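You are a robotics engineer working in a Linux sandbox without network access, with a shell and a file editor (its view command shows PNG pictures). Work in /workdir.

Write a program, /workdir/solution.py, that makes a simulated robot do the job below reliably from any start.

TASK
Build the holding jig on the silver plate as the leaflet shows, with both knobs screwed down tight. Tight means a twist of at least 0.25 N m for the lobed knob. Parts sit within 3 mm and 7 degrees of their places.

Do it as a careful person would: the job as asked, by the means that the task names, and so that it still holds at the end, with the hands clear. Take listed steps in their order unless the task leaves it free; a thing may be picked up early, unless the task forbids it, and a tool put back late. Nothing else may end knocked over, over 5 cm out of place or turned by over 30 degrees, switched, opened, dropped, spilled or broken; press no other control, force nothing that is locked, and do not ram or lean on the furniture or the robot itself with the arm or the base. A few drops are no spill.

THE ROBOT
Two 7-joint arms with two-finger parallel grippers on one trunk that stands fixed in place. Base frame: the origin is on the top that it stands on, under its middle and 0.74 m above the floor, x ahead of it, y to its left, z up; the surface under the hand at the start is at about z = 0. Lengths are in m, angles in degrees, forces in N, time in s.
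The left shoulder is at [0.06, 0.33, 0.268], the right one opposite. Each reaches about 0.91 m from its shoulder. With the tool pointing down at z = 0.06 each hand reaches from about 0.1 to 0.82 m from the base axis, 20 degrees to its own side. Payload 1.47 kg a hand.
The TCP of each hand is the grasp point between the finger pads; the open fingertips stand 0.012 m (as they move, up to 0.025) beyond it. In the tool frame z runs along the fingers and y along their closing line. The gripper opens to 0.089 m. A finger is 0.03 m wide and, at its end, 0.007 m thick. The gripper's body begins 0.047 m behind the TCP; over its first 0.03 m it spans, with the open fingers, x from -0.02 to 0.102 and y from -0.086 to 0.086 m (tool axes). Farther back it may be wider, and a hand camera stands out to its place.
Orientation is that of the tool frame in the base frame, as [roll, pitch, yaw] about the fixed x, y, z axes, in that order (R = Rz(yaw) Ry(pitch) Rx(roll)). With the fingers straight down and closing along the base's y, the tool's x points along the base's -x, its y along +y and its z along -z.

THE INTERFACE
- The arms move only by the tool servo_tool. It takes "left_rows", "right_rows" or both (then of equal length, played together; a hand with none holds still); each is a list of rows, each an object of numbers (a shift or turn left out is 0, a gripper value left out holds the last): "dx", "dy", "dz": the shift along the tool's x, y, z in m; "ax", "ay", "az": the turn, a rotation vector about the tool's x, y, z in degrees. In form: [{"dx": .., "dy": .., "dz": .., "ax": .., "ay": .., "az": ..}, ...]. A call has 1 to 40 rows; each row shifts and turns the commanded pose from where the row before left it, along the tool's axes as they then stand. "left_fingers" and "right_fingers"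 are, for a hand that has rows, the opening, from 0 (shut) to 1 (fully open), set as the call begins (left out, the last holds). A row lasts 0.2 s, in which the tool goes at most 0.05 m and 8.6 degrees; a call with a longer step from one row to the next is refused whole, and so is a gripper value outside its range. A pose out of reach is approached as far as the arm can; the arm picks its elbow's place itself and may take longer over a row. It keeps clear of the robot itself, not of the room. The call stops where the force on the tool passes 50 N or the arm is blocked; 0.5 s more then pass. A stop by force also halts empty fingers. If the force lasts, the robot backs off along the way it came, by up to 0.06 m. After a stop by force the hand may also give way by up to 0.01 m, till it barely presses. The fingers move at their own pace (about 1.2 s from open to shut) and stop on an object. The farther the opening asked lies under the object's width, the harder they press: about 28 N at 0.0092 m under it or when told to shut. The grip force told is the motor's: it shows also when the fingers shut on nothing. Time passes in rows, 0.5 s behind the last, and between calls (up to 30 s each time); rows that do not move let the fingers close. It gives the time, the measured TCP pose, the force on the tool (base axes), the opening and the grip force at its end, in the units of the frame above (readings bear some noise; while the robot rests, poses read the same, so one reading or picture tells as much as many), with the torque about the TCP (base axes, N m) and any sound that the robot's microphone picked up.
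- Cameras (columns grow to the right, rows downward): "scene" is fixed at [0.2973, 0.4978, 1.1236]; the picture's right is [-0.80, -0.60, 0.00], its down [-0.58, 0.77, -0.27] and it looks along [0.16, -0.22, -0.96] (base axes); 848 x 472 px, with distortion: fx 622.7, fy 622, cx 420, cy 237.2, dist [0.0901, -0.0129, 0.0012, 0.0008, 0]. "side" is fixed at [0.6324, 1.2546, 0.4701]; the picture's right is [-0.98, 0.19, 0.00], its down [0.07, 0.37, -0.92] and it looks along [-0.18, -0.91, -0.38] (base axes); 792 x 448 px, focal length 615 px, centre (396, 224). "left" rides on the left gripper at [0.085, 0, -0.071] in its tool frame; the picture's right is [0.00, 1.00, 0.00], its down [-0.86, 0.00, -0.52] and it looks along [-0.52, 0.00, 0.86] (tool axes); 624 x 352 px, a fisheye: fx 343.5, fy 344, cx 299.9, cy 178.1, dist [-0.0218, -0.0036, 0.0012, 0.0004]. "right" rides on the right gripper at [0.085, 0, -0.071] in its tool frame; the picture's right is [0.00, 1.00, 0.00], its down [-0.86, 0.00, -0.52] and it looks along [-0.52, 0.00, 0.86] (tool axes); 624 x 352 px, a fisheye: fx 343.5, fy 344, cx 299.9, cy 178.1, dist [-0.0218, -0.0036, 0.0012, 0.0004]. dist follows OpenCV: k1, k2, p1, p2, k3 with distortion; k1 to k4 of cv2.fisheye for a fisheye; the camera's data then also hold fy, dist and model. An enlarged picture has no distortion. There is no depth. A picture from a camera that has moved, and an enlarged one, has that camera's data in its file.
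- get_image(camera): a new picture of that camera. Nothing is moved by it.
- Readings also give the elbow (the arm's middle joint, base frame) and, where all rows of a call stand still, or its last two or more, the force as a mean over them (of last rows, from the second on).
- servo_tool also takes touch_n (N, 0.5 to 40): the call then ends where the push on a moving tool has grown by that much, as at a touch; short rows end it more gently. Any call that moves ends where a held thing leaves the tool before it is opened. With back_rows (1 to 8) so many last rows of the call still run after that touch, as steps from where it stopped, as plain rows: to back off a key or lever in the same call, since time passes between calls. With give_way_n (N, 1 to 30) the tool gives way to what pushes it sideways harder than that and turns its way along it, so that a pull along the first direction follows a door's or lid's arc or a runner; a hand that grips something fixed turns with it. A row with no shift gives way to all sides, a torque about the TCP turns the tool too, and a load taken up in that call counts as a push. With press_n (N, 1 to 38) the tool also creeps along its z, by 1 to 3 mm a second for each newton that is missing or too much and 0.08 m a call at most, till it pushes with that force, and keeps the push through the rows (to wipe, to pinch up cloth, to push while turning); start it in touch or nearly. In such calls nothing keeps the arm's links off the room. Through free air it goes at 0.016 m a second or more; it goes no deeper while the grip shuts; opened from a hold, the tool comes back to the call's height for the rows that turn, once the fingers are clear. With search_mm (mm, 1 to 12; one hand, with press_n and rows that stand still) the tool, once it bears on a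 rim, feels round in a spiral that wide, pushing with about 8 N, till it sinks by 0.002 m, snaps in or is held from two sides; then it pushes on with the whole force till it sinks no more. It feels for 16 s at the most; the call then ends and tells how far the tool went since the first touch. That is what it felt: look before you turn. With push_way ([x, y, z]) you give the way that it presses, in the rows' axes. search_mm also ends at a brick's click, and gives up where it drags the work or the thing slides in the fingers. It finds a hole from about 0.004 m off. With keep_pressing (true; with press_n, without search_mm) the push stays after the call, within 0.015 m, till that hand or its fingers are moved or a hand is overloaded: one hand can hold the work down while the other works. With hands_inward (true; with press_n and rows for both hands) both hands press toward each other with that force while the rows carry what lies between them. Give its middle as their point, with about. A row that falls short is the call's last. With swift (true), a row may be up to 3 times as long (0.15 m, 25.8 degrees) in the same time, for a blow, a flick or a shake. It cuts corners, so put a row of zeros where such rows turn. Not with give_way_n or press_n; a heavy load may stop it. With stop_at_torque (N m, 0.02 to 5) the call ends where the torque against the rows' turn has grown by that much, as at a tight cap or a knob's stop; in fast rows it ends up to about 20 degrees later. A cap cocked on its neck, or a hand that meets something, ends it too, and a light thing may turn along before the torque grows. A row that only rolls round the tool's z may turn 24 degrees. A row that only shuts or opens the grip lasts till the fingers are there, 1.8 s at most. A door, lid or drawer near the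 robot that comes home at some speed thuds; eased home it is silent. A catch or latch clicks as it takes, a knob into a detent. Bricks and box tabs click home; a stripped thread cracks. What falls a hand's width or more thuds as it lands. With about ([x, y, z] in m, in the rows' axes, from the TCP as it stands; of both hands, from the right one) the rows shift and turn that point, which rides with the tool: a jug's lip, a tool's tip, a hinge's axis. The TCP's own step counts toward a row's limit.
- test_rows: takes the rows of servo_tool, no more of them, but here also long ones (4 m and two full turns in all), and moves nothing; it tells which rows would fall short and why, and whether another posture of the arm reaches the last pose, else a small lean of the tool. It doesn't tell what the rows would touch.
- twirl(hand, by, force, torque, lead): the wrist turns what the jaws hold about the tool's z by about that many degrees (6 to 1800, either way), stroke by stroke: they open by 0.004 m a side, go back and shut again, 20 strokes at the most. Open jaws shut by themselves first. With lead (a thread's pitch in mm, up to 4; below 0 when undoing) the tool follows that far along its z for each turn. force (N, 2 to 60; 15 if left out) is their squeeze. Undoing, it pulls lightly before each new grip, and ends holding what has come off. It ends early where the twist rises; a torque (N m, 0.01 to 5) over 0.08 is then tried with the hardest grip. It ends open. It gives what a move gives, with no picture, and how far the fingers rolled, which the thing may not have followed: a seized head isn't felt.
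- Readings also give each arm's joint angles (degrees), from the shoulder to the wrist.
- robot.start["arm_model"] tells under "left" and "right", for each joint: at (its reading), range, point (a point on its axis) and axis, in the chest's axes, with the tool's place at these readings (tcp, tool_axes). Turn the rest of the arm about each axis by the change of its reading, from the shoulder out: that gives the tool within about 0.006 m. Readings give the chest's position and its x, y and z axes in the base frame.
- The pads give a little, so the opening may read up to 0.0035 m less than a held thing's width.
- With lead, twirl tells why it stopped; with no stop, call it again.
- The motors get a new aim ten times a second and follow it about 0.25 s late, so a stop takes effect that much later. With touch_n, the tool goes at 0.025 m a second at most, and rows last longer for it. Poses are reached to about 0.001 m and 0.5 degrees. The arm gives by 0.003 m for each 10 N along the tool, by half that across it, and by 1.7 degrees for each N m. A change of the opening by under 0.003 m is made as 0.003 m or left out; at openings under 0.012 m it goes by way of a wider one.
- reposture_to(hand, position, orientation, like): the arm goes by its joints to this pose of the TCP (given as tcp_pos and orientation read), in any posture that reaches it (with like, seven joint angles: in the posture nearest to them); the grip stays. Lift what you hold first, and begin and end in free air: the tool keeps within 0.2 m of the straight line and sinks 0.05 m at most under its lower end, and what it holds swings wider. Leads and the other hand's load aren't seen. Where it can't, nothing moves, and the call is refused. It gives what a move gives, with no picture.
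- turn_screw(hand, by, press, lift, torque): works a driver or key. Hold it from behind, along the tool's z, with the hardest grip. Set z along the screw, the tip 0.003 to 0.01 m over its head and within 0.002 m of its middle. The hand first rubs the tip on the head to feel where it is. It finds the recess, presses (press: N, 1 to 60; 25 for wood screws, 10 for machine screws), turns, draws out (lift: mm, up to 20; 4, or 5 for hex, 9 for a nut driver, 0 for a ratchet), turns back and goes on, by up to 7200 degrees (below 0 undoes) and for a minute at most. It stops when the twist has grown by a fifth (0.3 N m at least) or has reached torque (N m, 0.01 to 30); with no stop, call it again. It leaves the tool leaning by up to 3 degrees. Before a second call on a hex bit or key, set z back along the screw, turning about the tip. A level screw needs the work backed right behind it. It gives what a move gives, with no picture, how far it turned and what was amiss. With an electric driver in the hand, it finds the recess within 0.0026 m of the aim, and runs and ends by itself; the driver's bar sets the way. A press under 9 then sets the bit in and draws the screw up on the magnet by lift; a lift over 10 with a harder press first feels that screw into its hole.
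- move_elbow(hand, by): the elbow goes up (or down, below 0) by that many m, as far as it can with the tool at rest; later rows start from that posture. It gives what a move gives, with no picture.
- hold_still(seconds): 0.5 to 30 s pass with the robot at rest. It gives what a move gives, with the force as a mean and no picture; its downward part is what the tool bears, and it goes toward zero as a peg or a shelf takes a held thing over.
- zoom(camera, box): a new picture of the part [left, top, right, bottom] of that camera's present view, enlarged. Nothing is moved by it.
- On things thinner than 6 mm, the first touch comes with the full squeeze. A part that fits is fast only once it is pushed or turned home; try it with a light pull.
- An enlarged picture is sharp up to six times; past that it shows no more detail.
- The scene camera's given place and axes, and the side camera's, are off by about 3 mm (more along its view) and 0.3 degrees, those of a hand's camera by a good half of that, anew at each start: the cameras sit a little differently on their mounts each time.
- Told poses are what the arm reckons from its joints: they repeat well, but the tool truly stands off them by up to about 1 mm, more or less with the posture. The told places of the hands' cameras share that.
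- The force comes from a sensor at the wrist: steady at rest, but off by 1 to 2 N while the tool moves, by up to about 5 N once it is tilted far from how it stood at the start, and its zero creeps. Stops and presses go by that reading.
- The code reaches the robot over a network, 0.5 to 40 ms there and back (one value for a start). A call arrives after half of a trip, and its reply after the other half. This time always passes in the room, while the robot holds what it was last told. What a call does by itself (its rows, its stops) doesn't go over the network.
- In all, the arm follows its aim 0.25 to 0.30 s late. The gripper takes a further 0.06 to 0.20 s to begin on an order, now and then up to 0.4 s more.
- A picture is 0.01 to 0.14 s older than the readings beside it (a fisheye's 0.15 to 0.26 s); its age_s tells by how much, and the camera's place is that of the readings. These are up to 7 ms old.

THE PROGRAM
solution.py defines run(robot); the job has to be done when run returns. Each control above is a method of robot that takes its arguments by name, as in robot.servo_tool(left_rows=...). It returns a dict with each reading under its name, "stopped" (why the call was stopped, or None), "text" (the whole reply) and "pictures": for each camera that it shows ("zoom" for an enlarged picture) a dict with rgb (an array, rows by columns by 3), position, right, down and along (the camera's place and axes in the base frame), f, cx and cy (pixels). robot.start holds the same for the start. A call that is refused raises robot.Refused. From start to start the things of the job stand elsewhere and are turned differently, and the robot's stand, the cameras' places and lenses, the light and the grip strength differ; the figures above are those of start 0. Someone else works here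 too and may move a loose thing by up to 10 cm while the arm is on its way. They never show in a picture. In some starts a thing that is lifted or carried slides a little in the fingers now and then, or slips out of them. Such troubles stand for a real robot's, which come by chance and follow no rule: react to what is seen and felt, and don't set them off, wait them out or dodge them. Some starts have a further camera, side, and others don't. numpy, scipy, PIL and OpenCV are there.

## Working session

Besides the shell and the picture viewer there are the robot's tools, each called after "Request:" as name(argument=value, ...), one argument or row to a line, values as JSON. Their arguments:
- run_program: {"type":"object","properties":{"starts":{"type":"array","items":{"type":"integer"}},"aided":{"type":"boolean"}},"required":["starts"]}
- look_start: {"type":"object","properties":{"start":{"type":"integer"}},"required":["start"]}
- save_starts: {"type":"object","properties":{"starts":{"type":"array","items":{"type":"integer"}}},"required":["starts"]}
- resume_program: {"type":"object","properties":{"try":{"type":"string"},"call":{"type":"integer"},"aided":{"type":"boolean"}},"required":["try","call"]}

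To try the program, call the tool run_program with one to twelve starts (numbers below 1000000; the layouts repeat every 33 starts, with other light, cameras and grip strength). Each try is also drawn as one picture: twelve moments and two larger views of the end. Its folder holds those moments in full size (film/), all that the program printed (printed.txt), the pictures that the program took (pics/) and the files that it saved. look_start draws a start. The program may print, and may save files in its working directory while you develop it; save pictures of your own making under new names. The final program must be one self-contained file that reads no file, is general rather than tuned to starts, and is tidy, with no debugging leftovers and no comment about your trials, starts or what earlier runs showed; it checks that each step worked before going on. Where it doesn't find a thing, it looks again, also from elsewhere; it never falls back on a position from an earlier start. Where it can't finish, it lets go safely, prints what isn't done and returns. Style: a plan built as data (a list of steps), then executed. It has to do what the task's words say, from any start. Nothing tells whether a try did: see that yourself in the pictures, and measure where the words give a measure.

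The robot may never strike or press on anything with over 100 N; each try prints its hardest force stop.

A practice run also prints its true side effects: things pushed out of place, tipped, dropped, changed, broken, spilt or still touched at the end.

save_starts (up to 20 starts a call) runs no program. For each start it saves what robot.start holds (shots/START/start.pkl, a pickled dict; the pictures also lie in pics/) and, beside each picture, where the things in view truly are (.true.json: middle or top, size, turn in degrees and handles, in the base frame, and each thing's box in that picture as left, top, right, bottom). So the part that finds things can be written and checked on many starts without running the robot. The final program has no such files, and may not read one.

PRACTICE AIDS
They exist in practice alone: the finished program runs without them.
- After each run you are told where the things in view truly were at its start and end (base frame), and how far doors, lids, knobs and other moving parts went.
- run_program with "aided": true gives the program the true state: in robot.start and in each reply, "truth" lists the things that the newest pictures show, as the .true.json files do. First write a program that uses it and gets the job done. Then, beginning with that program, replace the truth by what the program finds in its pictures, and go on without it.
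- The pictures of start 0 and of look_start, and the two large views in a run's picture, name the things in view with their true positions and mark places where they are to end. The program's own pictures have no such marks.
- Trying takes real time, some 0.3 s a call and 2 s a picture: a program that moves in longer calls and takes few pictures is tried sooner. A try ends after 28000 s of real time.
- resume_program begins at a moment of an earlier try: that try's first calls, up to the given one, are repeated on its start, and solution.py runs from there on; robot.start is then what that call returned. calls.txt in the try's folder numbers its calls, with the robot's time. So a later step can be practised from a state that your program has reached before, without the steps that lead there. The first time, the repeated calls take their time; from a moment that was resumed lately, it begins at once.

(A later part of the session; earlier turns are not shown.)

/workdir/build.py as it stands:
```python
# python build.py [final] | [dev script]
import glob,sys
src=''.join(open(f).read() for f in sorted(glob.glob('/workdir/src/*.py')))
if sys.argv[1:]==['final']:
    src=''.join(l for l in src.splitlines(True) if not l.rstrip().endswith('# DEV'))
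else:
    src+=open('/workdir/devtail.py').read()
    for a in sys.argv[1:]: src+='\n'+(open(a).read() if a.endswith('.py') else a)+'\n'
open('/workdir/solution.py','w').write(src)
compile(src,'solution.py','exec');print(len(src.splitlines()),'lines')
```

View /workdir/v/leaflets.png

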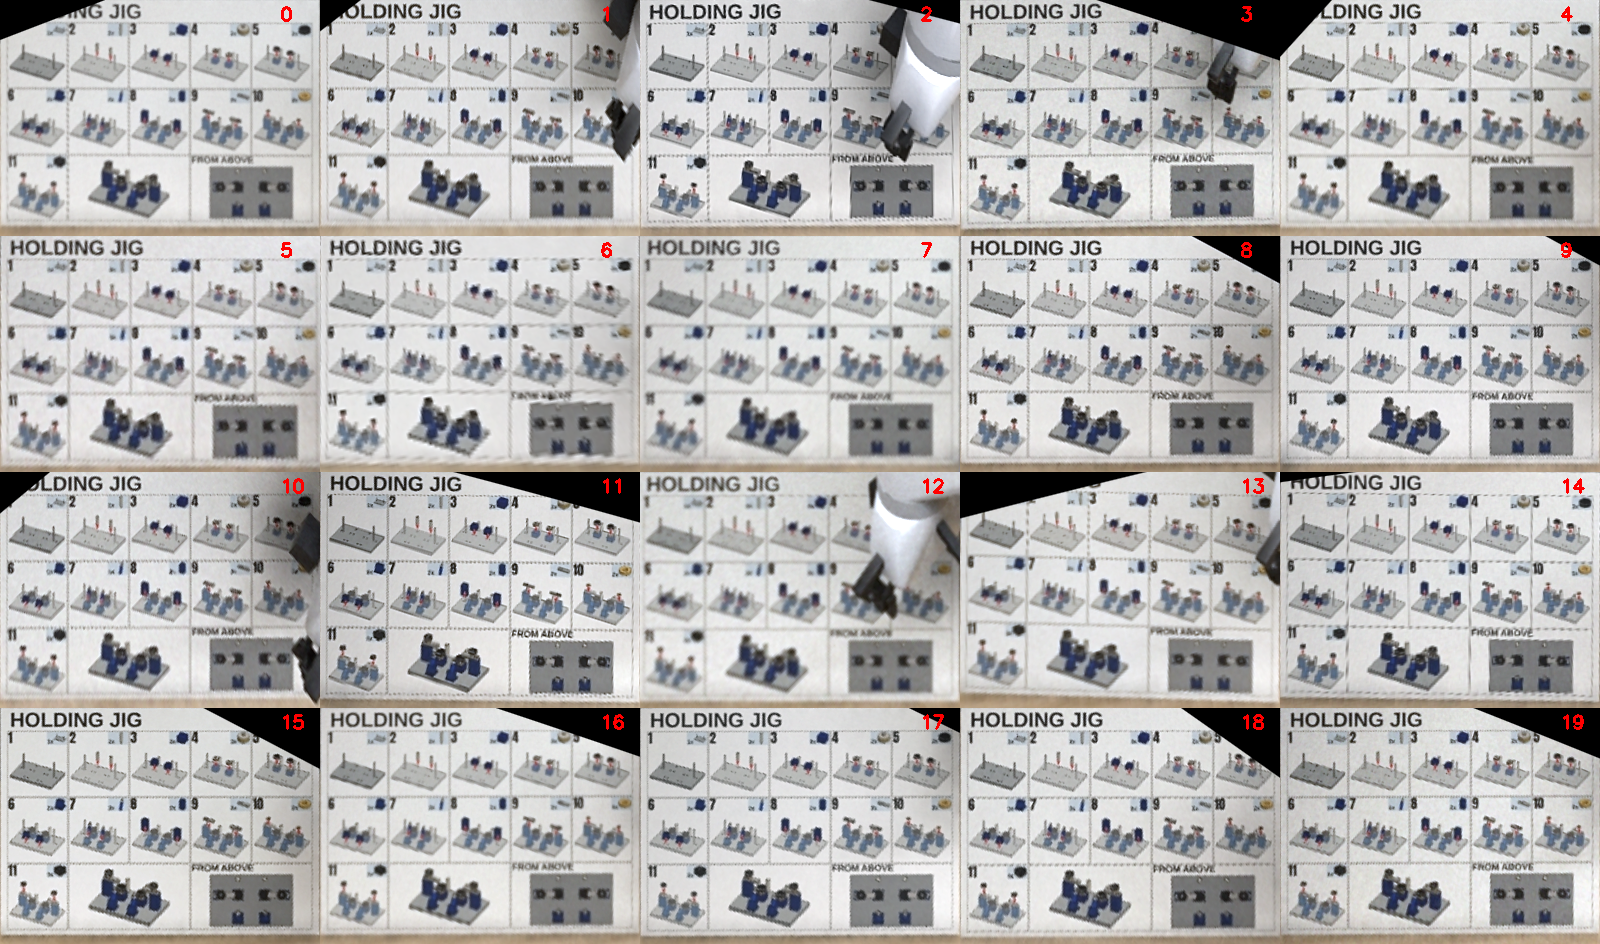

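```bash
cd /workdir && ls -la --time-style=full-iso v | head -40; ls runs | head -20 | tr '\n' ' '; ls runs/001*/pics | head
```

```text
total 18952
drwxr-xr-x 2 agent agent    4096 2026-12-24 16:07:41.631241804 +0000 .
drwxr-xr-x 9 agent agent    4096 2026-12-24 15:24:08.526875787 +0000 ..
-rw-r--r-- 1 agent agent     714 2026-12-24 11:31:19.402635737 +0000 009_start34.txt
-rw-r--r-- 1 agent agent     469 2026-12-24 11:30:56.598634903 +0000 009_start37.txt
-rw-r--r-- 1 agent agent     895 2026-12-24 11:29:26.098631595 +0000 1.txt
-rw-r--r-- 1 agent agent     453 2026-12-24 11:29:06.014630861 +0000 2.txt
-rw-r--r-- 1 agent agent  733299 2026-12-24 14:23:45.027013861 +0000 a.png
-rw-r--r-- 1 agent agent 1610401 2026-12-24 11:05:05.106578197 +0000 b.png
-rw-r--r-- 1 agent agent   51885 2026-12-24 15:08:20.445919007 +0000 far.png
-rw-r--r-- 1 agent agent 2789146 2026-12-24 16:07:41.675241805 +0000 leaflets.png
-rw-r--r-- 1 agent agent 3599210 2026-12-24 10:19:06.046477356 +0000 m1.png
-rw-r--r-- 1 agent agent 4257781 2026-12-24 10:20:36.726480670 +0000 m2.png
-rw-r--r-- 1 agent agent 3976139 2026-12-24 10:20:14.894479872 +0000 z1.png
-rw-r--r-- 1 agent agent 2347624 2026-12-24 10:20:15.122479881 +0000 z2.png
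002_start0 003_start0 004_start1 004_start14 004_start19 004_start4 005_start12 006_start17 007_start1 007_start13 007_start16 007_start3 007_start5 007_start7 007_start8 008_start33 008_start34 008_start35 008_start36 008_start37 ls: cannot access 'runs/001*/pics': No such file or directory
```

```bash
cd /workdir && python build.py final && python lint.py; grep -n "note(\|DEV\|_ST\|open(\|pickle\|truth" solution.py; cat src/a_geometry.py src/b_models.py | grep -v "# DEV"
```

```text
2295 lines
unused local count in rod
unused local outline in slab
unused local z in slab
unused local arc in block
unused local pose in bore
unused local depth in holds
unused local solid in across
unused local best in search
unused local along in find_edges
unused local motion in fit
unused local score in find
unused local motion in locate
unused local labels in clutter
unused local eye in clutter
unused local points in plan_drag
unused local target in viewpoints
unused local distance in viewpoints
unused local slants in viewpoints
unused local pose in refine
unused local ties in recognise
unused local pose in recognise
unused local known in missing
unused local part in stock_of
unused local point in things_near
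unused local radius in things_near
unused local without in terrain
unused local slants in face
unused local spots in poses_over
unused local at_rest in poses_over
unused local ties in track
unused local pad in check_hold
unused local downward in check_hold
unused local tool in lay_down
unused local poses in measure
0 long lines 
824:        rows, columns = np.nonzero(wood & (sizes[:, cv2.CC_STAT_AREA] > 1500)[labels])
"""Builds the holding jig on the silver plate, in the order of the leaflet.

Every thing on the bench has a small solid model.  Models are fitted to the edges in the hand
camera's pictures, grasps and paths are checked against a height map made of the same models,
and parts are seated by feel.  The left arm does the work; the right arm keeps out of its way.
"""
from contextlib import suppress
from dataclasses import dataclass, replace
from functools import cache, cached_property, lru_cache
from itertools import product

import cv2
import numpy as np
from scipy.ndimage import maximum_filter1d
from scipy.optimize import least_squares
from scipy.spatial import ConvexHull, KDTree
from scipy.spatial.transform import Rotation

MM = 0.001
UP = np.array([0.0, 0.0, 1.0])


class Setback(Exception):
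    """A step did not work out and may be tried again."""


# ---------------------------------------------------------------------------------------------
# Poses (4 x 4 matrices) and solid models
# ---------------------------------------------------------------------------------------------

def best_of(options):
    """Of tuples that begin with a score, the one with the highest."""
    return max(options, key=lambda option: option[0])


def cheapest(options):
    """Of tuples that begin with a cost, the one with the lowest."""
    return min(options, key=lambda option: option[0])


def shift(x=0.0, y=0.0, z=0.0):
    pose = np.eye(4)
    pose[:3, 3] = x, y, z
    return pose


def at(x=0.0, y=0.0, z=0.0):
    """A shift given in millimetres."""
    return shift(x * MM, y * MM, z * MM)


def spin(rotation_vector):
    pose = np.eye(4)
    pose[:3, :3] = cv2.Rodrigues(np.asarray(rotation_vector, float))[0]
    return pose


def turn(axis, degrees, about=np.zeros(3)):
    rotation = spin(np.eye(3)["xyz".index(axis)] * np.radians(degrees))
    rotation[:3, 3] = about - rotation[:3, :3] @ about
    return rotation


def inverse(pose):
    result = np.eye(4)
    result[:3, :3] = pose[:3, :3].T
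    result[:3, 3] = -pose[:3, :3].T @ pose[:3, 3]
    return result


def carry(pose, points):
    return np.asarray(points) @ pose[:3, :3].T + pose[:3, 3]


def unit(vectors):
    vectors = np.asarray(vectors, float)
    return vectors / (np.linalg.norm(vectors, axis=-1, keepdims=True) + 1e-12)


def angle_between(a, b):
    return np.degrees(np.arccos(np.clip(unit(a) @ unit(b), -1.0, 1.0)))


def rotation_onto(a, b):
    """The least rotation vector (radians) that turns direction a into direction b."""
    return Rotation.align_vectors([b], [a])[0].as_rotvec()


def rotation_between(a, b):
    """Rotation vector (radians, in a's axes) that turns pose a into pose b."""
    return Rotation.from_matrix(a[:3, :3].T @ b[:3, :3]).as_rotvec()


def apart(a, b):
    """The distance (millimetres) and the angle (degrees) between two poses."""
    return (np.linalg.norm(a[:3, 3] - b[:3, 3]) / MM,
            np.degrees(np.linalg.norm(rotation_between(a, b))))


def blend(a, b, share):
    return shift(*share * (b[:3, 3] - a[:3, 3])) @ a @ spin(share * rotation_between(a, b))


def flattened(pose):
    """A pose set level on the bench."""
    return shift(*pose[:2, 3]) @ turn("z", np.degrees(np.arctan2(pose[1, 0], pose[0, 0])))


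def nudge(pose, pivot, step):
    """The pose shifted by step[:3] and turned by step[3:] about a point."""
    return shift(*(pivot + step[:3])) @ spin(step[3:]) @ shift(*-pivot) @ pose


def spread(starts, ends, spacing):
    """Points along line segments, and for each point the index of its segment."""
    counts = np.maximum(1, np.round(np.linalg.norm(ends - starts, axis=1) / spacing)).astype(int)
    index = np.repeat(np.arange(len(starts)), counts)
    along = (np.arange(len(index)) - (np.cumsum(counts) - counts)[index] + 0.5) / counts[index]
    return starts[index] + along[:, None] * (ends - starts)[index], index


class Solid:
    """A nearly convex body, skinned over a stack of rings that are given in millimetres."""

    def __init__(self, rings, colour, pose=np.eye(4)):
        self.rings = carry(pose, np.asarray(rings, float) * MM)
        self.colour = colour
        self.corners = self.rings.reshape(-1, 3)
        hull = ConvexHull(self.corners)
        self.planes = np.unique(hull.equations.round(6), axis=0)
        self.volume = hull.volume
        self.centre = (self.corners.min(0) + self.corners.max(0)) / 2
        self.radius = np.linalg.norm(self.corners - self.centre, axis=1).max()

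    def segments(self):
        """The mesh's edges: starts, ends, and the normals of the faces on either side."""
        rings, middle = self.rings, self.corners.mean(0)
        ahead = np.roll(rings, -1, axis=1)
        sides = unit(np.cross(ahead[1:] - rings[:-1], rings[1:] - ahead[:-1]))
        sides *= np.sign(np.sum(sides * (rings[1:] - middle), axis=-1, keepdims=True))
        cap = unit(np.cross(rings[0], ahead[0]).sum(0))
        cap = np.broadcast_to(cap * np.sign(cap @ (rings[0].mean(0) - middle)), rings[:1].shape)
        faces = np.concatenate([cap, sides, -cap])
        pairs = ((rings, rings[:-1]), (ahead, rings[1:]), (faces[:-1], sides),
                 (faces[1:], np.roll(sides, 1, axis=1)))
        return [np.concatenate(pair).reshape(-1, 3) for pair in pairs]

    def skin(self, spacing):
        """Points all over the surface."""
        rings = self.rings
        stack = np.concatenate([rings[:1] * 0 + rings[0].mean(0), rings,
                                rings[:1] * 0 + rings[-1].mean(0)])
        loops = []
        for a, b in zip(stack[:-1], stack[1:]):
            count = int(np.linalg.norm(b - a, axis=1).max() / spacing) + 2
            loops.extend(np.linspace(a, b, count))
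        loops = np.array(loops)
        points = spread(loops.reshape(-1, 3), np.roll(loops, -1, axis=1).reshape(-1, 3), spacing)[0]
        points = np.vstack([self.corners, points])
        return points[np.unique(np.round(points / (0.7 * spacing)), axis=0, return_index=True)[1]]

    def crossed(self, origins, rays, first=0.0, last=1.0):
        """Which of the lines origin + t * ray run through the solid for first < t < last."""
        depth = origins @ self.planes[:, :3].T + self.planes[:, 3] + 0.2 * MM
        rate = rays @ self.planes[:, :3].T
        t = -depth / np.where(np.abs(rate) < 1e-12, 1e-12, rate)
        enter = np.where(rate <= -1e-12, t, first).max(1, initial=first)
        leave = np.where(rate > -1e-12, t, last).min(1, initial=last)
        return enter < leave


def circle(radius, z, count=32):
    angles = np.arange(count) * 2 * np.pi / count
    return np.c_[radius * np.cos(angles), radius * np.sin(angles), np.full(count, float(z))]


def rod(radius, low, high, colour, chamfers=(0, 0), pose=np.eye(4)):
    """A cylinder along z, with chamfers at its lower and upper end."""
    below, above = chamfers
    profile = [(radius - below, low), (radius, low + below), (radius, high - above),
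               (radius - above, high)]
    count = 32 if radius > 4.5 else 16
    return Solid([circle(r, z, count) for r, z in dict.fromkeys(profile)], colour, pose)


def slab(outline, low, high, colour, pose=np.eye(4)):
    """A polygon in the xy plane, drawn out from one height to another."""
    return Solid([[(x, y, z) for x, y in outline] for z in (low, high)], colour, pose)


def block(xs, ys, zs, colour, pose=np.eye(4), corner=0):
    """A box whose upright edges may be rounded."""
    arc = np.linspace(0, 90, 5 if corner else 1)
    centres = [(xs[1] - corner, ys[1] - corner), (xs[0] + corner, ys[1] - corner),
               (xs[0] + corner, ys[0] + corner), (xs[1] - corner, ys[0] + corner)]
    outline = [(x + corner * np.cos(a), y + corner * np.sin(a))
               for i, (x, y) in enumerate(centres) for a in np.radians(90 * i + arc)]
    return slab(outline, *zs, colour, pose)


def dowel(x):
    """A steel pin under a part's foot."""
    return rod(3, -11, 0, "metal", (1.5, 0), at(x))


def bore(radius, chamfer, pose):
    """The rims of a hole that opens along the z axis of a pose."""
    rims = [circle(radius + chamfer, 0), circle(radius, -chamfer)]
    return [(carry(pose, rim * MM), pose[:3, 2]) for rim in rims[:2 if chamfer else 1]]


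class Model:
    """Solids and hole rims, with points along their edges for matching to pictures."""

    def __init__(self, solids, rims=(), spacing=1.5 * MM):
        self.solids, self.rims = solids, rims
        self.corners = np.vstack([solid.corners for solid in solids])
        self.centre = (self.corners.min(0) + self.corners.max(0)) / 2
        self.radius = np.linalg.norm(self.corners - self.centre, axis=1).max()
        self.small = self.radius < 60 * MM
        groups = [solid.segments() for solid in solids]
        groups += [[rim, np.roll(rim, -1, axis=0)] + [np.tile(normal, (len(rim), 1))] * 2
                   for rim, normal in rims]
        owner = np.concatenate([np.full(len(group[0]), i) for i, group in enumerate(groups)])
        starts, ends, left, right = (np.vstack(column) for column in zip(*groups))
        self.points, index = spread(starts, ends, spacing)
        self.tangents = unit(ends - starts)[index]
        self.left, self.right, self.owner = left[index], right[index], owner[index]
        self.is_rim = self.owner >= len(solids)
        self.is_crease = np.sum(self.left * self.right, axis=1) < np.cos(np.radians(28))
        length = np.linalg.norm(ends - starts, axis=1) / np.bincount(index)
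        self.share = np.minimum(length[index] / spacing, 1.0)

    @cached_property
    def skin(self):
        return np.vstack([solid.skin(3 * MM) for solid in self.solids])

    def hides(self, points, rays, first=0.0, last=1.0, owner=-1):
        """Which lines of sight (in the model's frame) the solids block, but for a point's own."""
        hidden = np.zeros(len(points), bool)
        directions = unit(rays)
        for i, solid in enumerate(self.solids):
            misses = np.linalg.norm(np.cross(solid.centre - points, directions), axis=1)
            near = (misses < solid.radius) & ~hidden & (owner != i)
            if near.any():
                hidden[near] = solid.crossed(points[near], rays[near], first, last)
        return hidden


def assembly(members):
    """One model made of several, each given with its pose."""
    solids = [Solid(solid.rings / MM, solid.colour, pose)
              for model, pose in members for solid in model.solids]
    rims = [(carry(pose, rim), pose[:3, :3] @ normal)
            for model, pose in members for rim, normal in model.rims]
    return Model(solids, rims, 2.5 * MM)


@dataclass(eq=False)
class Thing:
    """A model at a pose in the base frame; for a part of the jig, also its kind."""
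    model: Model
    pose: np.ndarray
    part: "Part" = None

    @property
    def centre(self):
        return carry(self.pose, self.model.centre)

    def moved(self, motion):
        return replace(self, pose=motion @ self.pose)

    def hides(self, points, eye):
        back = inverse(self.pose)
        points = carry(back, points)
        return self.model.hides(points, carry(back, eye) - points)

    def holds(self, points, depth):
        """Which points lie at least so deep within the thing."""
        points = carry(inverse(self.pose), points)
        return np.any([(points @ solid.planes[:, :3].T + solid.planes[:, 3]).max(1) < -depth
                       for solid in self.model.solids], axis=0)


# ---------------------------------------------------------------------------------------------
# The things of the job (all sizes in millimetres)
# ---------------------------------------------------------------------------------------------

UNDERSIDE = turn("x", 180)
HALF_TURN = turn("z", 180)
ROUND = [turn("z", angle) for angle in range(0, 360, 15)]


@dataclass(eq=False)
class Part:
    """A kind of part.  Its origin lies at its foot, and it goes in against its z axis."""
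    name: str
    model: Model
    nest: np.ndarray    # its pose in a parts tray
    entry: float        # how far above its seat it first meets what takes it
    grips: list         # (solid, frame): that solid can be held along the y axis of that frame
    twins: tuple = (np.eye(4),)  # the motions that leave it looking the same
    slack: float = 0.0  # how far above its seat it is let go, to slide home by itself
    lookalikes: tuple = ()  # the motions that leave it looking nearly the same
    pitch: float = 0.0  # of its thread, if it is screwed on

    def at(self, pose):
        return Thing(self.model, pose, self)

    @cached_property
    def centre_of_mass(self):
        solids = self.model.solids
        masses = [solid.volume * (2.5 if solid.colour == "metal" else 1) for solid in solids]
        return np.average([solid.corners.mean(0) for solid in solids], 0, masses)

    @cached_property
    def hull(self):
        """The corners on which it can lie, measured from its centre of mass."""
        return self.model.corners[ConvexHull(self.model.corners).vertices] - self.centre_of_mass

    @cached_property
    def rests(self):
        """The ways it can lie on a level surface: for each, the upward direction in every twin."""
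        planes = np.unique(ConvexHull(self.hull).equations.round(5), axis=0)
        rests = []
        for plane in planes[np.argsort(-planes[:, 3])]:
            up = -plane[:3]
            stands = (planes[:, :3] @ (up * plane[3]) + planes[:, 3]).max() < 0.05 * MM
            if stands and all(angle_between(others, up).min() > 12 for others in rests):
                rests.append(np.array(self.twins)[:, :3, :3] @ up)
        return np.array(rests)

    @cached_property
    def basins(self):
        """Upward directions all round, and the rest into which it topples from each."""
        count = np.arange(4000) + 0.5
        z, longitude = count / 2000 - 1, count * np.pi * (1 + 5 ** 0.5)
        radius = np.sqrt(1 - z * z)
        tree = KDTree(np.c_[radius * np.cos(longitude), radius * np.sin(longitude), z])
        near = tree.query(tree.data, 12)[1]
        lower = near[range(len(near)), (tree.data @ self.hull.T).min(1)[near].argmax(1)]
        for _ in range(8):
            lower = lower[lower]
        return tree, (self.rests @ tree.data[lower].T).max(1).argmax(0)

    def topple(self, ups):
        """The rests into which it settles from upward directions, and what then points up."""
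        tree, rests = self.basins
        rests = rests[tree.query(ups)[1]]
        twins = np.einsum("...ti,...i->...t", self.rests[rests], ups).argmax(-1)
        return rests, self.rests[rests, twins]

    def settled(self, pose):
        """The pose in which it comes to lie when it is let go just over the bench."""
        up = pose[:3, :3] @ self.topple(pose[2, :3])[1]
        corners = carry(pose, self.model.corners)
        pose = nudge(pose, corners[corners[:, 2].argmin()], np.r_[0, 0, 0, rotation_onto(up, UP)])
        return shift(z=-carry(pose, self.model.corners)[:, 2].min()) @ pose


def laid(model, axes):
    """The pose with these axes in which a model touches z = 0, its middle over the origin."""
    pose = np.eye(4)
    pose[:3, :3] = axes
    pose[:3, 3] = -(axes @ model.centre)
    pose[2, 3] = -(model.corners @ axes[2]).min()
    return pose


def across(frames, solid=0):
    return [(solid, frame) for frame in frames]


def lobes(z, inset):
    angles = np.arange(48) * np.pi / 24
    ring = circle(1, z, 48)
    ring[:, :2] *= (17.5 - inset + 1.37 * np.cos(6 * angles))[:, None]
    return ring


HOLDER_BLOCK = at(0, -5.1, 12.1) @ turn("x", -20)
HOLDER_MOUTH = HOLDER_BLOCK @ at(z=26.2)

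POST = Part(
    "stop post",
    Model([rod(7.5, 0, 62, "pale", (1.5, 1.5)), rod(4, -11.7, 0, "metal", (1.5, 0))]),
    nest=at(123, 0, 22.4), entry=12, grips=across(ROUND[:1]), twins=ROUND)
RISER = Part(
    "riser block",
    Model([block((-18, 18), (-18, 18), (0, 30), "blue"), dowel(-11), dowel(11)],
          bore(6.4, 1.2, at(z=30))),
    nest=at(100, 64, 22.4), entry=11, grips=across(ROUND[::6]), twins=ROUND[::12],
    lookalikes=ROUND[6:7])
CELL = Part(
    "load cell",
    Model([rod(16, 0, 5, "metal", (1.1, 0)), rod(16, 5, 10, "metal"),
           rod(16, 10, 15, "metal", (0, 1.1)), rod(5, 15, 22, "metal", (0, 1.5)),
           rod(6, -9, 0, "metal", (1.5, 0))]),
    nest=at(0, 0, 22.4), entry=9, grips=across(ROUND[:1]), twins=ROUND)
PAD = Part(
    "rest pad",
    Model([rod(20, 0, 13, "black", (0, 1.5))], bore(5.4, 1.5, UNDERSIDE)),
    nest=at(96, -64, 22.4), entry=7, grips=across(ROUND[:1]), twins=ROUND)
HOLDER = Part(
    "probe holder",
    Model([block((-14.9, 14.9), (-14, 14), (0, 26.2), "blue", HOLDER_BLOCK),
           block((-18, 18), (-20.1, 17.9), (0, 6.8), "blue"),
           slab([(6.8, -18.1), (6.8, 8), (16.8, -18.1)], -14.5, 14.5, "blue", turn("y", -90)),
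           dowel(-11), dowel(11)], bore(9.5, 1.7, HOLDER_MOUTH)),
    nest=at(12, 66, 22.4), entry=11,
    grips=across(HOLDER_BLOCK @ ROUND[::6]) + across(ROUND[::6], solid=1))
PROBE = Part(
    "touch probe",
    Model([rod(9, 0, 53, "blue", (1.8, 0)), rod(8, 53, 64, "metal", (0, 1)),
           rod(4, 64, 74, "metal", (0, 2))]),
    nest=at(63, 0, 4.4), entry=20, grips=across(ROUND[:1]), twins=ROUND)
TOWER = Part(
    "clamp tower",
    Model([block((-24.1, 11.9), (-15, 15), (0, 72), "blue"), dowel(-15),
           rod(2.5, 72, 80.8, "metal", (0, 1), at(-15))],
          bore(4.5, 1.7, at(z=72)) + bore(4.5, 1.7, UNDERSIDE)),
    nest=at(-72, 66, 22.4), entry=102, grips=across(ROUND[::6]))
ARM = Part(
    "clamp arm",
    Model([block((-22.3, 46.4), (-8.9, 8.9), (0, 12), "metal", corner=2.5),
           rod(5, -6, 0, "blue", (1.1, 0), at(39.7))],
          [rim for face in (at(z=12), UNDERSIDE)
           for rim in bore(4.7, 1, face) + bore(2.9, 1, at(-15) @ face)]),
    nest=at(-98, 0, 29.4), entry=30,
    grips=across(ROUND[::6] + [turn("x", 90), turn("x", -90)]))
WASHER = Part(
    "brass washer",
    Model([rod(11.5, 0, 6, "metal", (0.5, 0.5))],
          bore(4.5, 1, at(z=6)) + bore(4.5, 1, UNDERSIDE), spacing=MM),
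    nest=at(-80, -64, 29.4), entry=18, grips=across(ROUND[:1]),
    twins=ROUND + [twin @ at(z=6) @ UNDERSIDE for twin in ROUND], slack=3)
KNOB = Part(
    "lobed knob",
    Model([Solid([lobes(9, 1.9), lobes(10.9, 0), lobes(19.8, 0), lobes(21.7, 1.9)], "black"),
           rod(8.75, 0, 9, "black")]),
    nest=at(8, -64, 22.4) @ turn("z", 30), entry=12, grips=across(ROUND[2:3]), twins=ROUND[::4],
    slack=8, pitch=1.25)
PARTS = [POST, RISER, CELL, PAD, HOLDER, PROBE, TOWER, ARM, WASHER, KNOB]

PLATE_HOLES = [(44, 71, 5), (33, 18, 4), (55, 18, 4), (115, 18, 4), (33, -57, 4), (55, -57, 4)]
PLATE = Model(
    [block((-135, 135), (-85, 85), (0, 18), "pale")]
    + [rod(4, 18, 120, "metal", (0, 1.5), at(x, 18)) for x in (-100, 100)],
    [rim for x, y, radius in PLATE_HOLES for side in (-1, 1)
     for rim in bore(radius, 0, at(side * x, y, 18))], spacing=2.5 * MM)
TRAY_HOLES = [(1, 66, 3.7), (23, 66, 3.7), (89, 64, 3.7), (111, 64, 3.7), (0, 0, 6.7)]
TRAY = Model([block((-126.6, 143.1), (-92, 91.7), (0, 22.4), "green", corner=4)],
             [rim for x, y, radius in TRAY_HOLES for rim in bore(radius, 0, at(x, y, 22.4))],
             spacing=3 * MM)
LEAFLET = Model([block((-208, 208), (-154, 154), (-4, 0), "pale", turn("x", 60) @ at(y=154))],
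                spacing=8 * MM)
LEAFLET_AND_WALL = Model([block((-218, 218), (0, 320), (-4, 10), "pale", turn("x", 60)),
                          block((-1000, 1000), (135, 600), (0, 950), "pale")], spacing=1)
ROBOT = Model([rod(64, 0, 88, "pale"), block((-125, 84), (-32, 32), (85, 116), "black"),
               block((-140, 24), (-24, 24), (116, 400), "black")]
              + [rod(70, 0, 350, "pale", pose=at(60, y)) for y in (-330, 330)], spacing=1)
UNKNOWN = Model([rod(36, 0, 55, "pale")], spacing=1)

FULL_OPENING = 88.8
HAND_BODY = [block((-21, 21), (-53, 53), (-75, -47), "pale"),
             block((-56, 30), (-53, 53), (-120, -75), "pale"),
             block((72, 110), (-15, 15), (-100, -60), "black")]
HAND_CAMERA = at(85, 0, -71) @ turn("y", -31.1) @ turn("z", 90)


def fingertip(opening):
    """How far the fingertips stand beyond the TCP; the fingers swing out on links."""
    return np.sqrt(55 ** 2 - (35.465 - (FULL_OPENING - opening) / 2) ** 2) - 30


@cache
def fingers(opening):
    """The fingers and their links in the tool frame."""
    tip, half = fingertip(opening), opening / 2
    pad = [(tip - 39, -15.5), (tip - 4, -15.5), (tip - 1.2, -14.3), (tip, -11.5),
           (tip, 11.5), (tip - 1.2, 14.3), (tip - 4, 15.5), (tip - 39, 15.5)]
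    knuckle = min(half + 52, 86)
    link = [(tip - 38, half + 4), (tip - 39, half + 19), (tip - 54, half + 35),
            (tip - 64, knuckle), (-85, knuckle), (-85, 10), (tip - 60, half - 4)]
    solids = []
    for side in (np.eye(4), HALF_TURN):
        across = side @ turn("y", -90)
        solids += [slab(pad, half, half + 6.6, "black", across @ turn("x", -90)),
                   block((-9.5, 9.5), (half + 6, half + 13.7), (tip - 48, tip - 8), "black", side),
                   slab(link, -14, 14, "black", across)]
    return Model(solids, spacing=1)


@cache
def hand_points(*openings):
    """Points on the hand and wrist, in the tool frame, for keeping them clear of things."""
    pads = [solid for opening in openings for solid in fingers(opening).solids[::3]]
    others = HAND_BODY + [solid for solid in fingers(max(openings)).solids if solid not in pads]
    points = [solid.skin(6 * MM) for solid in pads] + [solid.skin(7.5 * MM) for solid in others]
    return np.vstack(points + [circle(66, z, 16) * MM for z in (-200, -250, -300)])
```

```bash
cd /workdir && cat src/c_vision.py src/d_layout.py | grep -v "# DEV"
```

```text
# ---------------------------------------------------------------------------------------------
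# Pictures, and fitting models to them
# ---------------------------------------------------------------------------------------------

class Camera:
    """Where a camera stands (x right, y down, z along its view) and how its lens draws."""

    def __init__(self, picture, pose=None):
        if pose is None:
            axes = np.column_stack([picture[key] for key in ("right", "down", "along")])
            pose = shift(*picture["position"])
            pose[:3, :3] = Rotation.from_matrix(axes).as_matrix()
        self.pose = pose
        self.picture = picture
        self.focal = np.array([picture["f"], picture.get("fy", picture["f"])], float)
        self.middle = np.array([picture["cx"], picture["cy"]], float)
        self.size = np.array(picture["rgb"].shape[1::-1])

    @property
    def eye(self):
        return self.pose[:3, 3]

    def project(self, points):
        local = (np.asarray(points) - self.eye) @ self.pose[:3, :3]
        lens = self.picture.get("model")
        if lens == "fisheye":
            off_axis = np.hypot(local[..., 0], local[..., 1]) + 1e-12
            angle = np.arctan2(off_axis, local[..., 2])
            bent = angle * np.polyval([*self.picture["dist"][::-1], 1], np.minimum(angle, 1.3) ** 2)
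            return local[..., :2] * (bent / off_axis)[..., None] * self.focal + self.middle
        flat = local[..., :2] / np.maximum(local[..., 2:], 1e-3)
        if lens is not None:
            k1, k2, p1, p2, k3 = self.picture["dist"]
            x, y = flat[..., 0], flat[..., 1]
            r2 = np.minimum(x * x + y * y, 2.0)
            gain = 1 + r2 * (k1 + r2 * (k2 + r2 * k3))
            flat = np.stack([x * gain + 2 * p1 * x * y + p2 * (r2 + 2 * x * x),
                             y * gain + p1 * (r2 + 2 * y * y) + 2 * p2 * x * y], axis=-1)
        return flat * self.focal + self.middle

    def shows(self, pixels, border=2):
        return np.all((pixels > border) & (pixels < self.size - border), axis=-1)

    def pixels_per_metre(self, point):
        return self.focal[0] / np.linalg.norm(point - self.eye)


def sample(image, pixels):
    """Image values at pixel places (a grid of them), zero outside."""
    grid = (pixels - 0.5).astype(np.float32)
    return cv2.remap(image, grid[..., 0], grid[..., 1], cv2.INTER_LINEAR)


def ramp(values, low, high):
    return np.clip((values - low) / (high - low), 0.0, 1.0)


def blueness(rgb):
    return ramp((rgb[..., 2] - rgb[..., 0]) / (rgb[..., 2] + rgb[..., 0] + 12), 0.10, 0.26)


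DIRECTIONS = 8
COLOUR_MAPS = {"blue": DIRECTIONS, "black": DIRECTIONS + 2, "pale": DIRECTIONS + 4}


class View(Camera):
    """A picture, with the things that were in front of the camera when it was taken."""

    def __init__(self, picture, pose=None, screens=()):
        super().__init__(picture, pose)
        self.screens = list(screens)
        self.rgb = picture["rgb"].astype(np.float32)
        self.level = max(float(np.percentile(self.rgb.mean(2), 70)), 30.0)
        self.tone = np.log(self.rgb / self.level + 0.2)

    @cached_property
    def half_maps(self):
        return self.maps(0.5)

    def maps(self, scale):
        """Shrunken maps of edges by direction, then of each colour and its absence."""
        def shrunk(image):
            return cv2.resize(image, None, fx=scale, fy=scale, interpolation=cv2.INTER_AREA)

        tone, rgb = cv2.GaussianBlur(shrunk(self.tone), (0, 0), 0.6), shrunk(self.rgb)
        gx, gy = (cv2.Sobel(tone, cv2.CV_32F, *order, scale=0.125) for order in ((1, 0), (0, 1)))
        strength = np.sqrt(np.mean(gx * gx + gy * gy, axis=2)) + 1e-6
        layers = []
        for angle in np.arange(DIRECTIONS) * np.pi / DIRECTIONS:
            across = np.sqrt(np.mean((gx * np.cos(angle) + gy * np.sin(angle)) ** 2, axis=2))
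            edge = (across / strength) ** 6 * strength / (strength + 0.05)
            layers.append(cv2.GaussianBlur(edge.astype(np.float32), (0, 0), 0.7))
        blue = blueness(rgb)
        black = ramp(rgb.mean(2) / self.level, 0.62, 0.42) * (1 - blue)
        pale = 1 - np.maximum(blue, black)
        return np.array(layers + [blue, 1 - blue, black, 1 - black, pale, 1 - pale], np.float32)


@dataclass
class Edges:
    """The edge points of a model that a view shows."""
    index: np.ndarray
    points: np.ndarray
    pixels: np.ndarray
    normals: np.ndarray
    outline: np.ndarray
    weights: np.ndarray


def visible_edges(model, pose, view, screens=(), every=1):
    eye = carry(inverse(pose), view.eye)
    rays = eye - model.points
    left, right = (np.einsum("ij,ij->i", rays, n) > 0 for n in (model.left, model.right))
    index = np.flatnonzero((left != right) | (left & (model.is_crease | model.is_rim)))[::every]
    points = carry(pose, model.points[index])
    index = index[view.shows(view.project(points), 4) & ((points[:, 2] > 1.5 * MM) | model.small)]
    starts = model.points[index] + 2 * MM * unit(rays[index]) * model.is_rim[index, None]
    index = index[~model.hides(starts, rays[index], owner=model.owner[index])]
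    for screen in (*view.screens, *screens) if len(index) else ():
        index = index[~screen.hides(carry(pose, model.points[index]), view.eye)]
    local = model.points[index]
    outward = unit(np.cross(model.tangents[index], rays[index]))
    outward *= np.where(np.einsum("ij,ij->i", outward, model.left[index] + model.right[index]) < 0,
                        -1.0, 1.0)[:, None]
    beside = local + 1.2 * MM * outward
    outline = (left != right)[index] & ~model.hides(beside, eye - beside, first=-1.0)
    points = carry(pose, local)
    pixels = view.project(points)
    along = unit(view.project(carry(pose, local + 0.1 * MM * model.tangents[index])) - pixels)
    normals = along[:, ::-1] * (1, -1)
    normals *= np.where(np.sum(normals * (view.project(carry(pose, beside)) - pixels), 1) < 0,
                        -1.0, 1.0)[:, None]
    foreshortened = np.linalg.norm(np.cross(model.tangents[index], unit(rays[index])), axis=1)
    weights = np.where(outline, 1.0, np.where(model.is_rim[index], 0.8, 0.4))
    return Edges(index, points, pixels, normals, outline,
                 weights * model.share[index] * foreshortened)


def template(model, edges, pixels_per_mm):
    """Pixel places, map numbers and weights that say what a model looks like in a view."""
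    angle = np.arctan2(edges.normals[:, 1], edges.normals[:, 0])
    places, layers = [edges.pixels], [np.round(angle / np.pi * DIRECTIONS).astype(int) % DIRECTIONS]
    weights = [edges.weights]
    colours = np.array([solid.colour for solid in model.solids] + [""])
    colours = colours[np.minimum(model.owner[edges.index], len(model.solids))]
    for colour, layer in COLOUR_MAPS.items():
        chosen = edges.outline & (colours == colour)
        sides = ((-1.5, 0), (-4.0, 0), (2.0, 1)) if colour != "pale" else ((-2.0, 0),)
        for reach, absent in sides:
            places.append(edges.pixels[chosen] + edges.normals[chosen] * reach * pixels_per_mm)
            layers.append(np.full(chosen.sum(), layer + absent))
            weights.append(edges.weights[chosen] * (0.5 if absent else 0.25))
    return np.vstack(places), np.concatenate(layers), np.concatenate(weights)


def search(model, views, poses, offsets, screens=(), grain=1.0 * MM, keep=1, every=1):
    """Tries every pose at every offset, and returns the best as (score, pose) pairs."""
    scores = np.zeros((len(poses), len(offsets)))
    totals = np.zeros(len(poses))
    centre = carry(poses[0], model.centre)
    for view in views:
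        density = view.pixels_per_metre(centre)
        scale = min(1.0, 1.0 / (density * grain))
        moves = (view.project(centre + offsets) - view.project(centre)) * scale
        moves, back = np.unique(np.round(moves).astype(int), axis=0, return_inverse=True)
        pad = int(np.abs(moves).max() + 5 * MM * density * scale) + 2
        maps = np.pad(view.maps(scale), ((0, 0), (pad, pad), (pad, pad)))
        _, height, width = maps.shape
        steps = moves[:, 1] * width + moves[:, 0]
        for i, pose in enumerate(poses):
            edges = visible_edges(model, pose, view, screens, every)
            places, layers, weights = template(model, edges, density * MM)
            column, row = (np.floor(places * scale).astype(int) + pad).T
            cells = (layers * height + row) * width + column
            scores[i] += (maps.ravel()[steps[:, None] + cells] @ weights)[back.ravel()]
            totals[i] += weights.sum()
    scores /= totals[:, None] + 8.0 / every
    best = scores.argmax(1)
    order = np.argsort(-scores.max(1))[:keep]
    return [(scores[i, best[i]], shift(*offsets[best[i]]) @ poses[i]) for i in order]


def find_edges(view, edges, reach):
    """For each edge point: how far off (pixels) the picture's edge lies, and how clear it is."""
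    if not len(edges.pixels):
        return np.zeros(0), np.zeros(0)
    density = view.pixels_per_metre(edges.points.mean(0))
    step = max(0.5, reach * density / 10)
    offsets = np.arange(-14, 15) * step
    across = edges.pixels[:, None] + offsets[None, :, None] * edges.normals[:, None]
    along = edges.normals[:, None, ::-1] * (1, -1) * max(1.0, 0.3 * MM * density)
    profile = np.mean([sample(view.rgb, across + k * along) for k in (-1.5, -0.5, 0.5, 1.5)], 0)
    profile = cv2.GaussianBlur(profile, (7, 1), max(0.7, 0.8 / step))
    change = profile[:, 4:] - profile[:, :-4]
    slope = np.linalg.norm(change, axis=2)
    contrast = np.sqrt(np.mean((change / (profile[:, 2:-2] + 0.2 * view.level)) ** 2, axis=2))
    contrast *= view.shows(across[:, 2:-2], 2 + 2 * step)
    before, middle, after = slope[:, :-2], slope[:, 1:-1], slope[:, 2:]
    contrast = contrast[:, 1:-1] * ((middle >= before) & (middle > after))
    offsets = offsets[3:-3]
    best = (np.sqrt(contrast) * np.exp(-0.5 * (offsets / (6 * step)) ** 2)).argmax(1)
    rows = np.arange(len(best))
    a, b, c = before[rows, best], middle[rows, best], after[rows, best]
    fine = np.clip((a - c) / (2 * np.minimum(a - 2 * b + c, -1e-6)), -0.5, 0.5)
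    return offsets[best] + fine * step, ramp(contrast[rows, best], 0.04, 0.2)


def freedom(millimetres, degrees, frame=np.eye(4)):
    """How firmly a fit is tied to its first guess, from the leeway along a frame's axes."""
    leeway = np.r_[np.multiply(millimetres, MM), np.radians(degrees)]
    axes = np.kron(np.eye(2), frame[:3, :3])
    return axes @ np.diag(leeway ** -2.0) @ axes.T


def level(millimetres, degrees):
    """Ties for a thing that stands on a level surface."""
    return freedom((millimetres, millimetres, 0.3), (0.05, 0.05, degrees))


def fit(things, views, ties, screens=(), reaches=(2.5, 1.5, 1.0, 0.7, 0.5)):
    """Moves things, as one rigid body, onto the edges in the views; returns that motion."""
    pivot = np.mean([thing.centre for thing in things], axis=0)
    state = np.zeros(6)
    for reach in reaches:
        rows, misses, weights = [], [], []
        motion = nudge(np.eye(4), pivot, state)
        moved = [thing.moved(motion) for thing in things]
        for view, thing in product(views, moved):
            others = [other for other in moved if other is not thing]
            edges = visible_edges(thing.model, thing.pose, view, (*screens, *others))
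            offsets, clarity = find_edges(view, edges, reach * MM)
            slopes = np.column_stack([
                np.sum((view.project(edges.points + 1e-5 * axis) - edges.pixels) * edges.normals, 1)
                for axis in np.eye(3)]) / 1e-5
            density = np.linalg.norm(slopes, axis=1)
            slopes /= density[:, None]
            rows.append(np.c_[slopes, np.cross(edges.points - pivot - state[:3], slopes)])
            misses.append(offsets / density)
            weights.append(edges.weights * clarity)
        rows, misses, weights = np.vstack(rows), np.concatenate(misses), np.concatenate(weights)
        weights *= 30 * len(views) / max(weights.sum(), 30 * len(views)) / (0.2 * MM) ** 2
        step = np.zeros(6)
        for _ in range(5):
            doubt = 1 + ((misses - rows @ step) / (0.35 * reach * MM)) ** 2
            weighted = rows.T * (weights / doubt ** 2)
            step = np.linalg.solve(weighted @ rows + ties, weighted @ misses - ties @ state)
        state += step
    return nudge(np.eye(4), pivot, state)


def agreement(thing, views, screens=(), tolerance=0.45):
    """The share of a thing's edges and colours that the views bear out, from 0 to 1."""
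    found = total = 0.0
    for view in views:
        edges = visible_edges(thing.model, thing.pose, view, screens)
        density = view.pixels_per_metre(thing.centre)
        offsets, clarity = find_edges(view, edges, 2.2 * tolerance * MM)
        close = np.exp(-0.5 * (offsets / max(tolerance * MM * density, 0.7)) ** 2)
        places, layers, weights = template(thing.model, edges, density * MM)
        count = len(offsets)
        cells = np.clip(places[count:] * 0.5, 0, view.size // 2 - 1).astype(int)
        colours = view.half_maps[layers[count:], cells[:, 1], cells[:, 0]]
        found += weights @ np.r_[close * clarity, colours]
        total += weights.sum()
    return found / (total + 8.0)



# ---------------------------------------------------------------------------------------------
# The bench seen from above
# ---------------------------------------------------------------------------------------------

class Grid:
    """Square cells over the space within the left arm's reach."""

    def __init__(self, cell):
        self.cell = cell
        self.origin = np.array([-0.25, -0.5])
        self.shape = (round(1.56 / cell), round(1.44 / cell))

    def points(self, height=0.0):
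        rows, columns = np.indices(self.shape) + 0.5
        return np.dstack([columns * self.cell + self.origin[0], rows * self.cell + self.origin[1],
                          np.broadcast_to(height, self.shape)])

    def cells(self, points):
        return (points[..., :2] - self.origin) / self.cell

    def index(self, points):
        """The numbers of the cells under points, for reading a flattened map."""
        column, row = ((np.clip((points[..., i] - float(self.origin[i])) / self.cell, 0, size - 1))
                       .astype(np.int32) for i, size in enumerate(self.shape[::-1]))
        return row * self.shape[1] + column


def disc(radius):
    return cv2.getStructuringElement(cv2.MORPH_ELLIPSE, (2 * round(radius) + 1,) * 2)


def colour_terms(rgb):
    """Brightness, coolness and greenness, as logarithms."""
    red, green, blue = np.moveaxis(np.log(rgb + 4), -1, 0)
    return np.stack([(red + green + blue) / 3, blue - red, 2 * green - red - blue], axis=-1)


# How the large things differ from the wooden top, in those terms.
SURFACE_COLOURS = {PLATE: (0.55, 0.4, -0.08), TRAY: (-0.2, 0.4, 0.02), LEAFLET: (0.15, 0.28, -0.06)}
COLOUR_SCATTER = np.array([0.28, 0.11, 0.06])


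class Overview:
    """A wide view, redrawn from above with its colours measured against the wooden top."""

    def __init__(self, view):
        self.view = view
        self.contents = []  # the parts that it turned out to show
        self.grid = Grid(4 * MM)
        terms, shown = self.plan(0.0)
        wood = shown & (terms[..., 1] < np.percentile(terms[shown][:, 1], 15) + 0.12)
        self.wood_colour = np.median(terms[wood], axis=0)
        wood = cv2.morphologyEx(wood.astype(np.uint8), cv2.MORPH_OPEN, disc(2))
        _, labels, sizes, _ = cv2.connectedComponentsWithStats(wood)
        rows, columns = np.nonzero(wood & (sizes[:, cv2.CC_STAT_AREA] > 1500)[labels])
        outline = cv2.convexHull(np.c_[columns, rows])
        self.bench = cv2.fillConvexPoly(np.zeros_like(wood), outline, 1)

    def plan(self, height, grid=None):
        pixels = self.view.project((grid or self.grid).points(height))
        hidden = silhouettes(self.view, self.view.screens, 4)
        shown = self.view.shows(pixels) & (sample(hidden, pixels) == 0)
        return colour_terms(sample(self.view.rgb, pixels)), shown

    def find(self, model, count):
        """Likely poses of a large flat thing, from the colour within and around its face."""
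        corners = model.solids[0].rings[-1]
        middle = corners.mean(0)
        rim = spread(corners, np.roll(corners, -1, axis=0), 30 * MM)[0] - middle
        inward = -unit(rim) * 12 * MM
        marks = np.vstack([rim + inward, 0.5 * rim, rim - inward]) + middle
        weights = np.repeat([0.7, 0.3, -1.0], len(rim)) / len(rim)
        layers = np.round(marks[:, 2] / (10 * MM)).astype(int)
        pad, likeness = 100, {}
        for layer in set(layers):
            terms, shown = self.plan(layer * 10 * MM)
            off = (terms - self.wood_colour - SURFACE_COLOURS[model]) / COLOUR_SCATTER
            alike = np.where(shown, np.exp(-0.25 * np.sum(off ** 2, axis=-1)), 0.3)
            likeness[layer] = np.pad(cv2.blur(alike.astype(np.float32), (3, 3)), pad)
        headings = np.arange(0, 360, 4)
        height, width = self.grid.shape
        scores = np.zeros((len(headings), height, width), np.float32)
        for score, heading in zip(scores, headings):
            steps = np.round(carry(turn("z", heading), marks)[:, :2] / self.grid.cell).astype(int)
            for (x, y), layer, weight in zip(steps + pad, layers, weights):
                score += np.float32(weight) * likeness[layer][y:y + height, x:x + width]
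        best, places, poses = scores.max(0) * self.bench, self.grid.points(), []
        for _ in range(count):
            cell = np.unravel_index(best.argmax(), best.shape)
            poses.append(shift(*places[cell]) @ turn("z", headings[scores[:, *cell].argmax()]))
            best[np.linalg.norm(places - places[cell], axis=-1) < 0.12] = 0
        return poses

    def locate(self, model, count, contents=()):
        """The things of a large flat kind that the view bears out, at most so many."""
        found = []
        for pose in self.find(model, count + 1):
            options = []
            for start in (pose, pose @ turn("z", 180, about=model.centre)):
                group = [Thing(model, start)] + [part.at(start @ part.nest) for part in contents]
                motion = fit(group[:1], [self.view], level(20, 6), reaches=(16, 10, 6, 4, 3))
                group = [thing.moved(motion) for thing in group]
                scores = [agreement(thing, [self.view], tolerance=2.5) for thing in group]
                options.append(((scores[0] + np.mean(scores)) / 2, group[0]))
            found.append(best_of(options))
        found.sort(key=lambda option: -option[0])
        return [thing for score, thing in found[:count] if score > 0.38]

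    def on_bench(self, points, margin):
        inner = cv2.erode(self.bench, disc(margin / self.grid.cell))
        return inner.ravel()[self.grid.index(points)] > 0

    def clutter(self, surfaces, known, earlier=None):
        """Places on the bench where something lies that is not among the known things.

        Given an earlier overview from the same camera, only what has come since then counts.
        """
        grid = Grid(2 * MM)
        kinds, heights = np.zeros(grid.shape, np.uint8), np.zeros(grid.shape)
        for kind, surface in enumerate(surfaces, 1):
            face = carry(surface.pose, surface.model.solids[0].rings[-1])
            cv2.fillConvexPoly(kinds, grid.cells(face).astype(np.int32), kind)
            heights[kinds == kind] = face[0, 2]
        places = grid.points(heights)
        pixels = self.view.project(places)
        terms, shown = self.plan(heights, grid)
        shown &= self.on_bench(places, 12 * MM)
        covered = silhouettes(self.view, known, 6)
        for surface in surfaces:
            covered |= markings(self.view, surface)
        odd = oddities(terms, kinds, shown & (sample(covered, pixels) == 0))
        if earlier:
            terms_then, shown_then = earlier.plan(heights, grid)
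            shown &= shown_then & (sample(silhouettes(self.view, known, 3), pixels) == 0)
            change = cv2.blur(terms - terms_then, (3, 3))
            change = (change - np.median(change[shown], 0)) / COLOUR_SCATTER
            vacated = sample(silhouettes(self.view, earlier.contents, 14), pixels) > 0
            odd = np.where(vacated, odd, shown & (np.linalg.norm(change, axis=-1) > 0.7))
        odd = cv2.morphologyEx(odd.astype(np.uint8), cv2.MORPH_CLOSE, disc(1))
        odd = cv2.morphologyEx(odd, cv2.MORPH_OPEN, disc(2))
        count, labels = cv2.connectedComponents(cv2.dilate(odd, disc(2)))
        blobs = [places[(labels == label) & (odd > 0)] for label in range(1, count)]
        sites = [np.r_[blob[:, :2].mean(0), np.median(blob[:, 2])]
                 for blob in blobs if 25 <= len(blob) <= 2000]
        eye = self.view.eye
        return [site + (eye - site) * (1, 1, 0) * 0.02 / eye[2] for site in sites]  # less parallax


def oddities(terms, kinds, shown):
    """Which cells differ in colour from the surface of their kind around them."""
    odd = np.zeros(kinds.shape, bool)
    for kind in np.unique(kinds[shown]):
        area = shown & (kinds == kind)
        off = (terms - np.median(terms[area], axis=0)) / COLOUR_SCATTER
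        plain = (area & (np.abs(off).max(-1) < 2)).astype(np.float32)
        share = cv2.blur(plain, (41, 41)) + 1e-6
        usual = cv2.blur(off * plain[..., None], (41, 41)) / share[..., None]
        odd |= area & (np.linalg.norm(off - usual, axis=-1) > 1.1)
    return odd


def silhouettes(view, things, margin):
    """A mask of the pixels that things cover, widened by a margin in millimetres."""
    mask = np.zeros(view.size[::-1], np.uint8)
    for thing in things:
        for solid in thing.model.solids:
            corners = carry(thing.pose, solid.corners)
            corners = corners[(corners - view.eye) @ view.pose[:3, 2] > 0.02]
            if len(corners) > 2:
                outline = cv2.convexHull(view.project(corners).astype(np.int32))
                width = 2 * margin * MM * view.pixels_per_metre(corners.mean(0))
                cv2.fillConvexPoly(mask, outline, 1)
                cv2.polylines(mask, [outline], True, 1, int(np.clip(width, 1, 60)))
    return mask


def markings(view, surface):
    """A mask of the pixels near the edges, holes and studs of the plate or a tray."""
    mask = np.zeros(view.size[::-1], np.uint8)
    radius = int(5 * MM * view.pixels_per_metre(surface.centre)) + 1
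    for pixel in view.project(carry(surface.pose, surface.model.points)).astype(int):
        cv2.circle(mask, tuple(map(int, pixel)), radius, 1, -1)
    return mask
```

```bash
cd /workdir && python build.py final && cp solution.py runs/sol_final1.py
```

```text
2295 lines
```

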